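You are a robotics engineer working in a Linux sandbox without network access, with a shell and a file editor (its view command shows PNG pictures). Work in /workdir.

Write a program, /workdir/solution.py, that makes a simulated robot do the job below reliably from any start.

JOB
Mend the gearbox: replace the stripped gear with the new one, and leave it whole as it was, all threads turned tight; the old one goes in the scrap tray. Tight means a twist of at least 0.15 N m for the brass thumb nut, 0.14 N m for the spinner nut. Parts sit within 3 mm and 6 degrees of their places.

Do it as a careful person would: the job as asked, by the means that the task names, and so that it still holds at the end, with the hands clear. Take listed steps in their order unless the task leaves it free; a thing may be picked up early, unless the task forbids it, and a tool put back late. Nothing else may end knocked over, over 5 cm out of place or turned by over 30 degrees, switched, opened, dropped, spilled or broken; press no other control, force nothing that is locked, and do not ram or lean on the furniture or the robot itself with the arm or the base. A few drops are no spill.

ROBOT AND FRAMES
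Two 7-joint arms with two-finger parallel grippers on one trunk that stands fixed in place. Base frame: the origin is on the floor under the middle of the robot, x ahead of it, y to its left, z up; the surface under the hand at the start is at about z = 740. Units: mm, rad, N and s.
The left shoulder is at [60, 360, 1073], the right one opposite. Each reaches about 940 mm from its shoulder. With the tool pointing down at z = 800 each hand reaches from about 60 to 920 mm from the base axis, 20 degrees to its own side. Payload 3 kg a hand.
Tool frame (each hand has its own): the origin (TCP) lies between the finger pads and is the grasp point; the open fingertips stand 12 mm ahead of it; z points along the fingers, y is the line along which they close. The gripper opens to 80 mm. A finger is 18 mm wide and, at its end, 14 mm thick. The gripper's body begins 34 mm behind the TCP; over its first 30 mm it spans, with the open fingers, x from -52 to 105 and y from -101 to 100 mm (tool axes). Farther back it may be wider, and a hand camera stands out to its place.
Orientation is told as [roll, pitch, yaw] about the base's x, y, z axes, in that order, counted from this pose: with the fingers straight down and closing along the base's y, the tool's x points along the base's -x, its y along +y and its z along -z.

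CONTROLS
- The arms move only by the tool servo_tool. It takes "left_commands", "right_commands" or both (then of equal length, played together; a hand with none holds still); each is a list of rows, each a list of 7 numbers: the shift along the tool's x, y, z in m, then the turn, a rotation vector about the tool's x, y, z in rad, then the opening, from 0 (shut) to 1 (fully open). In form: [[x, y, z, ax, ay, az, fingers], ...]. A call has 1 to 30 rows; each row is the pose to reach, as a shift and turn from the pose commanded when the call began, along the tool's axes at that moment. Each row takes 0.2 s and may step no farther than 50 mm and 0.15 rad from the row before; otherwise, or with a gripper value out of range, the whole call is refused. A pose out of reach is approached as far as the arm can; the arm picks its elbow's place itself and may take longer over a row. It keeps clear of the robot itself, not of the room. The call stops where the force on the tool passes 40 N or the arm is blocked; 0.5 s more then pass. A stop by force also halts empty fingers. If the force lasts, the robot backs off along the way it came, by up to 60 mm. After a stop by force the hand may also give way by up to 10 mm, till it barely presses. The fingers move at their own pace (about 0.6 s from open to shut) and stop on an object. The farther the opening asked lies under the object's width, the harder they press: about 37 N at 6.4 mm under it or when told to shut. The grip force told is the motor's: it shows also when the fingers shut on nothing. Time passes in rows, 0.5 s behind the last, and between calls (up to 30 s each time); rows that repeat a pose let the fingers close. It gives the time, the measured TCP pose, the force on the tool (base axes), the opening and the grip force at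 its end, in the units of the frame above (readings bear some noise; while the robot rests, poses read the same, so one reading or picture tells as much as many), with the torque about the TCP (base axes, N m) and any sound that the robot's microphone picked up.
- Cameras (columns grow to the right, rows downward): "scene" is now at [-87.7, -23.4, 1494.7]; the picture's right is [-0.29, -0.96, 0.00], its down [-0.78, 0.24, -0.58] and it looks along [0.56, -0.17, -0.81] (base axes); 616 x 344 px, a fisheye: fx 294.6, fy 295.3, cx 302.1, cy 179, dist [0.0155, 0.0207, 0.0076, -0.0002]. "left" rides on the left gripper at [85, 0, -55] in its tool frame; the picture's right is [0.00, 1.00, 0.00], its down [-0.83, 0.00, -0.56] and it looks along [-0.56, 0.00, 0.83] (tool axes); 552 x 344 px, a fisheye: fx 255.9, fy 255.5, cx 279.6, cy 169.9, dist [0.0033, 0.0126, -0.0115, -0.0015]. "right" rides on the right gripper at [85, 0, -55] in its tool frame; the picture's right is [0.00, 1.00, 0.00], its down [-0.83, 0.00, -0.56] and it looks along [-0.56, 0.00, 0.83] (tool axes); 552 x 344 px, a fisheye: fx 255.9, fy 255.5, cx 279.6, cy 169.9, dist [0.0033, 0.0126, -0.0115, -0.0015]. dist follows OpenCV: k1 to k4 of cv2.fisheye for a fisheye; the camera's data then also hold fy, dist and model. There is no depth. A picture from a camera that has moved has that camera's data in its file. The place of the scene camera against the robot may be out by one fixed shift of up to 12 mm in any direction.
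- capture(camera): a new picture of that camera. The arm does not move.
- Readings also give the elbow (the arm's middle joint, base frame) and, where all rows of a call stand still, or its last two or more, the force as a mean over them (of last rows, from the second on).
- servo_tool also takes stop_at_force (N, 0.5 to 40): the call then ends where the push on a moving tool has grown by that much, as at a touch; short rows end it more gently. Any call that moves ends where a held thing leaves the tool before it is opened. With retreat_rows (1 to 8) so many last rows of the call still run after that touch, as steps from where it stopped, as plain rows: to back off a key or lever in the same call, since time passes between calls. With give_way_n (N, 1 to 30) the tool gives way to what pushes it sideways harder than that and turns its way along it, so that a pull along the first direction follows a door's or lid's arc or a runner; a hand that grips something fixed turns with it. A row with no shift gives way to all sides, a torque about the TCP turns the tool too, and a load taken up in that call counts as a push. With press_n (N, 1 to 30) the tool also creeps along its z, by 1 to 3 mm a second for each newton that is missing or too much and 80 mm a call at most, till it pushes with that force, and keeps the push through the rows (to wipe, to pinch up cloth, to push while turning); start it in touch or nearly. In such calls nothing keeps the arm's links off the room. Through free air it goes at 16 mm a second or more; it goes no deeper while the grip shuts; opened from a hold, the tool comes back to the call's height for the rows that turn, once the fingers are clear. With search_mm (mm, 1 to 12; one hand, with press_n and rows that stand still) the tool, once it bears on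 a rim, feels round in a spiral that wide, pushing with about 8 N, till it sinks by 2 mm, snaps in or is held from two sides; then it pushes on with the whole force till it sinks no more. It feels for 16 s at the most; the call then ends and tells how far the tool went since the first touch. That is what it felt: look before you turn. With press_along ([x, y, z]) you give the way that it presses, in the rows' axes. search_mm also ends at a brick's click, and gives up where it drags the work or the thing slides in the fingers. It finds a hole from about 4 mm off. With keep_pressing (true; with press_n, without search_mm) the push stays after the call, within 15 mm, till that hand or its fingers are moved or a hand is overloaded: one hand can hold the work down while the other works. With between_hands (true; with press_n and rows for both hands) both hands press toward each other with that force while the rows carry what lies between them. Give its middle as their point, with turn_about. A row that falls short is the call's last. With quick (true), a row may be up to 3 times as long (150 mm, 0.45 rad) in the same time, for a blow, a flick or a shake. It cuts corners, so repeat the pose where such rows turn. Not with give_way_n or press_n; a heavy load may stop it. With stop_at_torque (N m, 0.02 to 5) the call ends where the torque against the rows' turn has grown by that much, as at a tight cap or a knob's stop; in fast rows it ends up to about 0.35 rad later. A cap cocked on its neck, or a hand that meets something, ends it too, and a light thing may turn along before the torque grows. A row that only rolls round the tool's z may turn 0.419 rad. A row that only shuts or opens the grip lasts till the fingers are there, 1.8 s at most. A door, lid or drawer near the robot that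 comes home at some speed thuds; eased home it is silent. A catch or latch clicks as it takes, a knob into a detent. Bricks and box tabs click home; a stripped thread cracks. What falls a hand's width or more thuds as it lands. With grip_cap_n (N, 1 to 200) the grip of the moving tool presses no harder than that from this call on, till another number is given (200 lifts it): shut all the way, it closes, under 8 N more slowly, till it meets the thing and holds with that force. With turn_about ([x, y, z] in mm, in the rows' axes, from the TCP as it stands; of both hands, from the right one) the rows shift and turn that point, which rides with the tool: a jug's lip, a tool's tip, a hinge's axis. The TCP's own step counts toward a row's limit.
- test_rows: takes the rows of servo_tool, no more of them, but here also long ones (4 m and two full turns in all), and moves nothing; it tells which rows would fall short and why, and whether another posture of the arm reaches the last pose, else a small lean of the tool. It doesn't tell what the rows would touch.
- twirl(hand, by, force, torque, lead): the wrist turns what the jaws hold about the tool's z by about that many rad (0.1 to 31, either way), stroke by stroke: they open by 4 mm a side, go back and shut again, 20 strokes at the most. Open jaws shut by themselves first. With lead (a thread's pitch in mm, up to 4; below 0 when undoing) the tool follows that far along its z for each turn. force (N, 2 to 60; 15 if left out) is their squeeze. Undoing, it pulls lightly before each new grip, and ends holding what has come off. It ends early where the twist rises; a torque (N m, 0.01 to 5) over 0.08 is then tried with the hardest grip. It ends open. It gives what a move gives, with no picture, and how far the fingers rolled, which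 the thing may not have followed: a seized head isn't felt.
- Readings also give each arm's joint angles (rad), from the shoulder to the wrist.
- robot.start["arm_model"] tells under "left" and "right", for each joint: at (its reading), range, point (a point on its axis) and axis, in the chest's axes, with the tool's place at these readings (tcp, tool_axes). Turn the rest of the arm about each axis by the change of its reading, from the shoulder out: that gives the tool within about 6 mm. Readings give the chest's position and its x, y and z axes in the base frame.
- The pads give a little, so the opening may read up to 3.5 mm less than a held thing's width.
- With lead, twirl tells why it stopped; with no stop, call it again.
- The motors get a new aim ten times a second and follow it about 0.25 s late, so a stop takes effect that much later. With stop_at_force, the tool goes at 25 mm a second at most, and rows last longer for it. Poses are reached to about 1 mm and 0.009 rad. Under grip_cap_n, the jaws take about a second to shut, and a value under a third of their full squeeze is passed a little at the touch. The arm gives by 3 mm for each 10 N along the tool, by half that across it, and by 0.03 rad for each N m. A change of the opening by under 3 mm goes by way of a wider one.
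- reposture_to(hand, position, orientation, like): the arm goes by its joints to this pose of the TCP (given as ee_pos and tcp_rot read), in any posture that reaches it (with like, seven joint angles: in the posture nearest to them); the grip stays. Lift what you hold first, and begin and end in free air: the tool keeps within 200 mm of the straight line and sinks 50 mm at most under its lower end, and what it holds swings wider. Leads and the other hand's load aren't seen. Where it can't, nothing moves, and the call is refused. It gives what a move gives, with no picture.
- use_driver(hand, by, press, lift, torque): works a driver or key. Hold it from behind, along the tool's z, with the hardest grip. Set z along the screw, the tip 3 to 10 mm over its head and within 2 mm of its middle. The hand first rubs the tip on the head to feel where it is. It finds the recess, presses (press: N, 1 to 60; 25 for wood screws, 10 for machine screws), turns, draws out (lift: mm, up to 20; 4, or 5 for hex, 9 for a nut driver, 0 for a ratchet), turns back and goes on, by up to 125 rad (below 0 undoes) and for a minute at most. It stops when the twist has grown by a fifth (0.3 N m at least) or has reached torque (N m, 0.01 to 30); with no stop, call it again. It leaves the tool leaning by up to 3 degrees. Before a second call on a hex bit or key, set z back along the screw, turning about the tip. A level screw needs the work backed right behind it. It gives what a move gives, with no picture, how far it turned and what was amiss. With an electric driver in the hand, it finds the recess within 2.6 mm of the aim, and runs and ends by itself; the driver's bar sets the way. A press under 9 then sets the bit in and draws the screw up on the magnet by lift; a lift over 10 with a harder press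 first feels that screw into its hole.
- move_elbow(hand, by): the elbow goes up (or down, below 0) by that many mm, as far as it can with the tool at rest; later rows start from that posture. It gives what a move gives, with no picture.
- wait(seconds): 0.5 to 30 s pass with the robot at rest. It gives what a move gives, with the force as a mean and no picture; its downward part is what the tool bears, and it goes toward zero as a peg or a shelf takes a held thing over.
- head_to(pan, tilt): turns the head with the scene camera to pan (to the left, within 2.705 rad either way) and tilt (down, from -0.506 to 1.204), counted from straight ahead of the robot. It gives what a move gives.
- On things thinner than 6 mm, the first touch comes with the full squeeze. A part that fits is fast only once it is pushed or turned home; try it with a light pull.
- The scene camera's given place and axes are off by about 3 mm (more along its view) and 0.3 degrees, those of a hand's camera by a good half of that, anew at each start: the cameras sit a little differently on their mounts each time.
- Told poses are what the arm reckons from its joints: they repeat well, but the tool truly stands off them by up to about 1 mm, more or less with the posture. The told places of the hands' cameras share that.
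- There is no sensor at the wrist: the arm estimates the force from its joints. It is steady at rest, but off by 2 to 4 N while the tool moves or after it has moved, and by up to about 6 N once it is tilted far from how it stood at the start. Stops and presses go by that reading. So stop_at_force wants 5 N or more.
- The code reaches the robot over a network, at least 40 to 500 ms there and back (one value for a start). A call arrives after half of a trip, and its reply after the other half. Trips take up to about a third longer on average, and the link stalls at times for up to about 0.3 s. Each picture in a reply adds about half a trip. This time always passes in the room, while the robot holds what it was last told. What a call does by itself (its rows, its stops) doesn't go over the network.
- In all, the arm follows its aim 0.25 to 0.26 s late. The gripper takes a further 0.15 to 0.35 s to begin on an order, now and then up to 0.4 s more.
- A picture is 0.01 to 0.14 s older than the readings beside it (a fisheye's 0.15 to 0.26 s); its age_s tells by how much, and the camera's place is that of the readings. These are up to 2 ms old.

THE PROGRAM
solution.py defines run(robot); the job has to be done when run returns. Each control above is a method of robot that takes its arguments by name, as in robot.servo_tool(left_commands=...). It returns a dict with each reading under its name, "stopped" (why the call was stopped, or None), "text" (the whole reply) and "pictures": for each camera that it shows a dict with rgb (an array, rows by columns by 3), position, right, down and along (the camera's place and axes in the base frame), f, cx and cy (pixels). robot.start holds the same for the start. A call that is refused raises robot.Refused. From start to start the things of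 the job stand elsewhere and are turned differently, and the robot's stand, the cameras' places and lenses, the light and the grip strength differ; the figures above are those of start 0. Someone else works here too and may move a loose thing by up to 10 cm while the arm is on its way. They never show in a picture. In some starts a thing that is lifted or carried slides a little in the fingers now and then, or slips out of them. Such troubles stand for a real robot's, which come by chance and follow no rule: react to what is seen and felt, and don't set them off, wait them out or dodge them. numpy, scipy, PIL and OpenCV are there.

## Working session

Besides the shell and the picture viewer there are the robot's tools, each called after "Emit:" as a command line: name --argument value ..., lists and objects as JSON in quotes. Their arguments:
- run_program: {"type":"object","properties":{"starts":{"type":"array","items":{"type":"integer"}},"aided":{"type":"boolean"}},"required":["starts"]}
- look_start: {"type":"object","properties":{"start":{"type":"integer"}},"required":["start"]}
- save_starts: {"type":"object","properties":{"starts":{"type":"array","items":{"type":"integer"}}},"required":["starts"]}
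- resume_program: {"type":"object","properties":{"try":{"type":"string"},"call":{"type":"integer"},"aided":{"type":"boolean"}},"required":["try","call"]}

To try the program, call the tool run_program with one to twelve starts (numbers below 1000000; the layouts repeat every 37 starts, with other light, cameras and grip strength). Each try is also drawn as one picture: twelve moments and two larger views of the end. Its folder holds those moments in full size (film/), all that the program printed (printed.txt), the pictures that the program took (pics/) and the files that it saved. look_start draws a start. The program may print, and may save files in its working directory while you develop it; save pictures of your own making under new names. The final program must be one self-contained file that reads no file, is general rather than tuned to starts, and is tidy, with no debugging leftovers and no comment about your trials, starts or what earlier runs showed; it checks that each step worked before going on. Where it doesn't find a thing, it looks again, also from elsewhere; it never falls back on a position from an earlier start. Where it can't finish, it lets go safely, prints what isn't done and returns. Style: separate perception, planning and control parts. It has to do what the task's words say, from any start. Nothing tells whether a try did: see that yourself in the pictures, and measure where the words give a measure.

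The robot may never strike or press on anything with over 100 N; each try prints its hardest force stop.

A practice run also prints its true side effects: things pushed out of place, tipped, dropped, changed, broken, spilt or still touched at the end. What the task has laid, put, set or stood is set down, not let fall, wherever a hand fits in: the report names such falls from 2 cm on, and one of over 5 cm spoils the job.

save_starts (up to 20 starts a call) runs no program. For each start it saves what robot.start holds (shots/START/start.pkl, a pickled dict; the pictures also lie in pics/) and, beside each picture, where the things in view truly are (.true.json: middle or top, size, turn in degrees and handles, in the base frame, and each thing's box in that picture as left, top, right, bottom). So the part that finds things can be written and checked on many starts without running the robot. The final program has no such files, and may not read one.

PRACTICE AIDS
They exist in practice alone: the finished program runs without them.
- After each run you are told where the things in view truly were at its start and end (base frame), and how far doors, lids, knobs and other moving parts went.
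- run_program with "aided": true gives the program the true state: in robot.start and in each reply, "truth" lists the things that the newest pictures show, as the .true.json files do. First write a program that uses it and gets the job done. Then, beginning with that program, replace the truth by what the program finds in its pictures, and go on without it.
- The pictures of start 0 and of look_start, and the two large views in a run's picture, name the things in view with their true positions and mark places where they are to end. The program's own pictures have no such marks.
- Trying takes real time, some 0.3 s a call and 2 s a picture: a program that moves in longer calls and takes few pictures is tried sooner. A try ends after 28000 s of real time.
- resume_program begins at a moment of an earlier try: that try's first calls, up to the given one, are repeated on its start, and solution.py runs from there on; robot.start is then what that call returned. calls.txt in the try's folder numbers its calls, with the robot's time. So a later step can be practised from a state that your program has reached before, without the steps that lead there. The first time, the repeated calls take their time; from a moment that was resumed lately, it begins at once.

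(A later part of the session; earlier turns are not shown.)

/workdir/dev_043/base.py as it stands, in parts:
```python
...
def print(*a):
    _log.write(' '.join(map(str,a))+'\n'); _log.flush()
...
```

View /workdir/runs/045_start242/film.png

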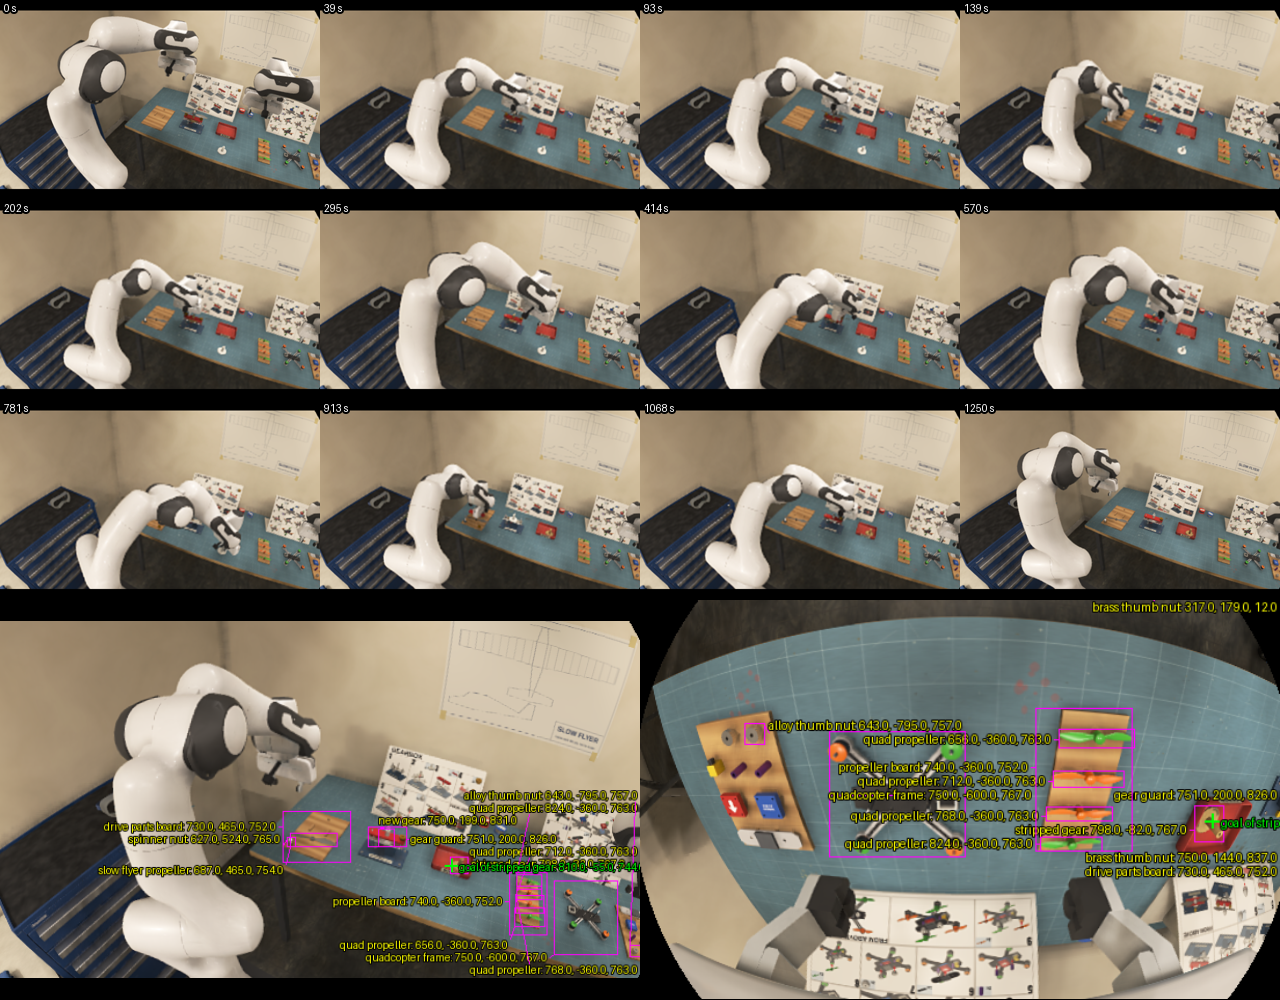

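```bash
cd /workdir && python3 - <<'E'
import cv2,numpy as np
sel={249:[602,605,624,626],223:[399,402,423,425],226:[399,402,421,423]}
rows=[]
for s,ks in sel.items():
    rows.append(np.hstack([cv2.putText(cv2.imread(f'runs/045_start{s}/pics/{k}_left.png'),f'{s}/{k}',(5,20),0,0.6,(255,255,255),1) for k in ks]))
cv2.imwrite('/tmp/a.png',np.vstack(rows))
E
for s in 249 223 226; do python3 - <<E
import cv2,glob
print(sorted(glob.glob('/workdir/runs/045_start$s/film/*'))[-4:])
E
done
```

```text
['/workdir/runs/045_start249/film/08_806s.png', '/workdir/runs/045_start249/film/09_995s.png', '/workdir/runs/045_start249/film/10_1165s.png', '/workdir/runs/045_start249/film/11_1303s.png']
['/workdir/runs/045_start223/film/08_720s.png', '/workdir/runs/045_start223/film/09_849s.png', '/workdir/runs/045_start223/film/10_1000s.png', '/workdir/runs/045_start223/film/11_1126s.png']
['/workdir/runs/045_start226/film/08_554s.png', '/workdir/runs/045_start226/film/09_763s.png', '/workdir/runs/045_start226/film/10_897s.png', '/workdir/runs/045_start226/film/11_1017s.png']
```

View /tmp/a.png

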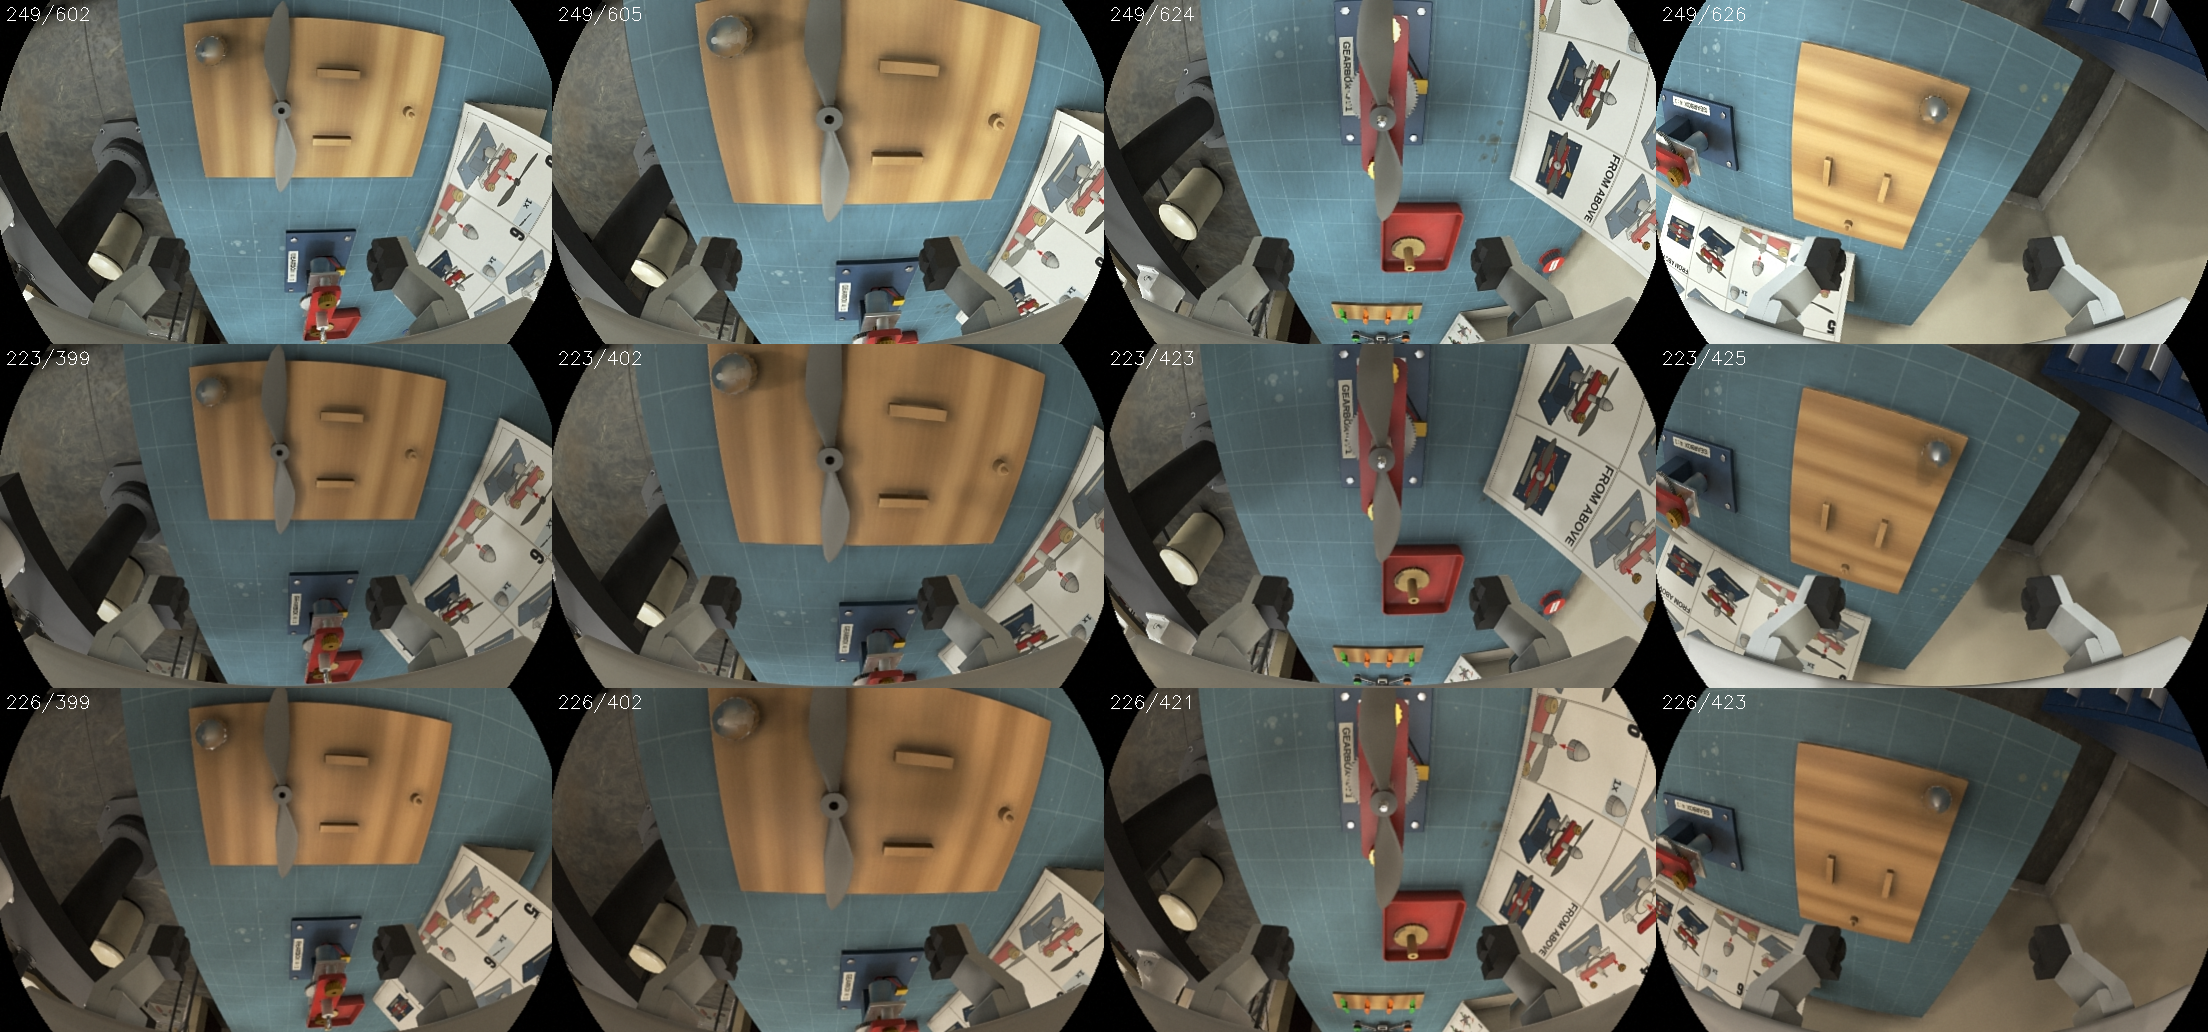

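```bash
cd /workdir && cat runs/045_start255/printed.txt | cut -c1-200; grep -n -v -E "servo_tool$|capture$" runs/045_start255/calls.txt | cut -c1-200 | head -40; echo; grep -n -v -E "servo_tool$|capture$" runs/045_start242/calls.txt | cut -c1-200| head -20; ls runs/045_start255/pics | grep png | tr '\n' ' '; echo; ls runs/045_start242/pics | grep png | head -30 | tr '\n' ' '; cmp solution.py runs/045_start255/solution.py && echo same; grep -n -i -E "truth|debug|open\(|pickle|imwrite|start[0-9]|TODO" solution.py; awk 'length>112' solution.py | wc -l; grep -n "^import\|^from" solution.py
```

```text
the stripped gear has left the fingers; trying again
the fingers did not close on the stripped gear; trying again
the left hand was stopped: stopped in row 3 (left hand): the force on the tool passed its limit at 40 N (the readings are from after the stop); the commanded pose is now the measured one; trying again
The gearbox is mended and the stripped gear is in the scrap tray.
174:174 410.7 s wait
408:408 958.8 s twirl
455:455 1094.2 s twirl
525:525 1264.0 s twirl

99:99 236.7 s wait
191:191 453.5 s wait
315:315 703.1 s reposture_to
365:365 793.8 s wait
440:440 916.8 s wait
549:549 1152.9 s twirl
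000_left.png 000_right.png 000_scene.png 002_left.png 004_right.png 008_left.png 011_left.png 058_left.png 075_left.png 125_left.png 173_left.png 188_left.png 198_right.png 201_left.png 215_right.png 219_left.png 229_left.png 232_left.png 237_left.png 241_left.png 244_left.png 248_right.png 251_left.png 254_left.png 258_left.png 263_left.png 274_right.png 283_right.png 285_right.png 288_left.png 291_left.png 313_left.png 316_left.png 335_left.png 338_left.png 412_left.png 420_left.png 423_left.png 470_left.png 473_left.png 519_left.png 522_left.png 541_left.png 543_left.png 546_left.png 593_right.png 595_right.png 
000_left.png 000_right.png 000_scene.png 002_left.png 004_right.png 008_left.png 011_left.png 058_left.png 075_left.png 138_left.png 141_left.png 143_left.png 145_left.png 148_left.png 150_left.png 152_left.png 154_left.png 157_left.png 159_left.png 161_left.png 165_left.png 169_left.png 174_left.png 179_left.png 184_left.png 188_left.png 241_left.png 244_left.png 249_left.png 253_left.png same
0
7:from collections import Counter
8:from contextlib import suppress
9:from dataclasses import dataclass, replace
10:from functools import lru_cache
11:from itertools import product
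13:import cv2
14:import numpy as np
15:from scipy.ndimage import distance_transform_edt, gaussian_filter, map_coordinates, maximum_filter
16:from scipy.optimize import minimize
17:from scipy.spatial.transform import Rotation
```

View /workdir/runs/045_start255/film.png

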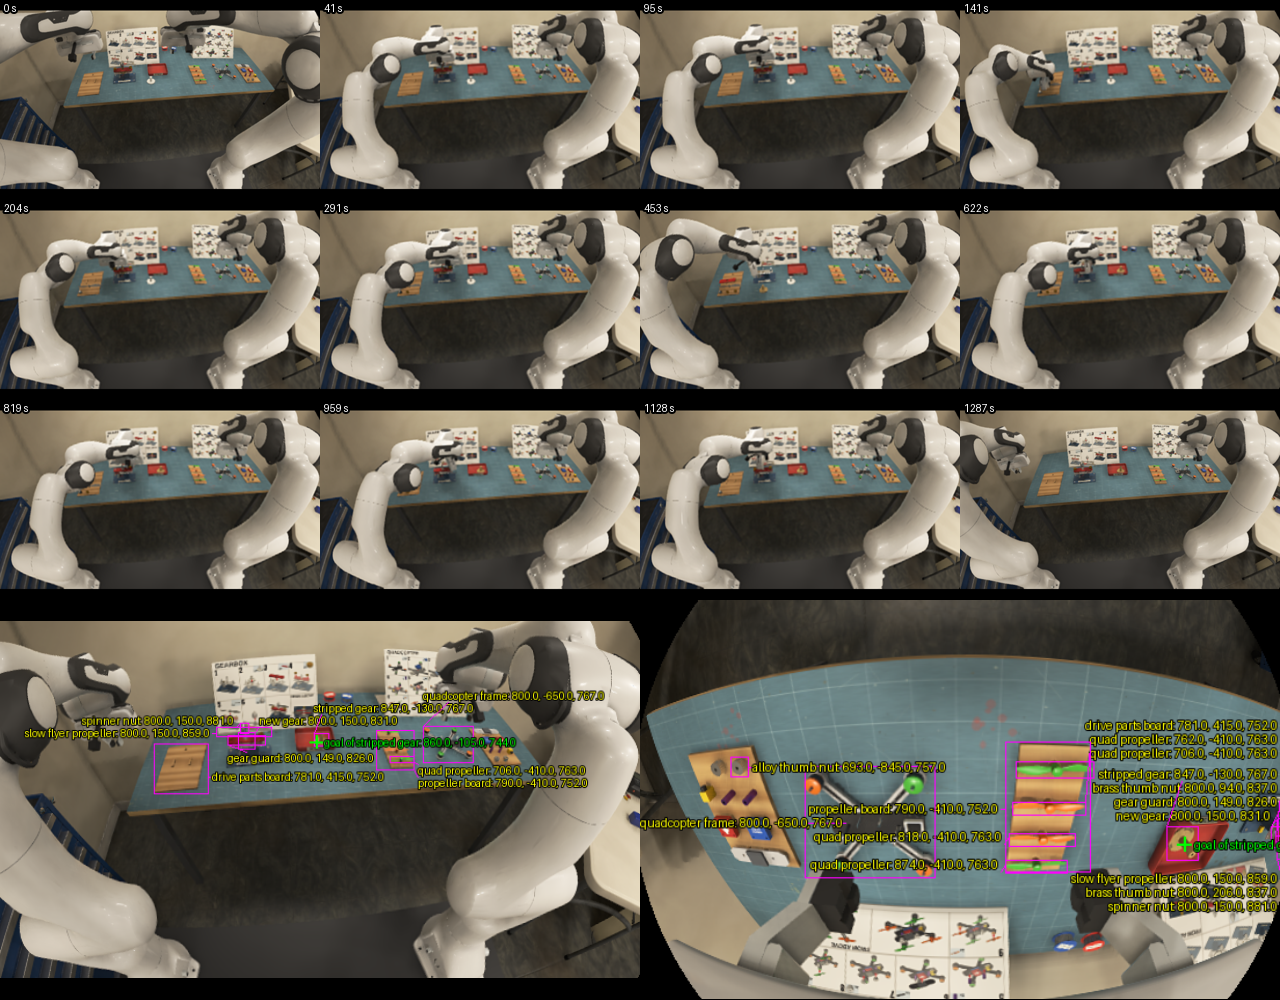

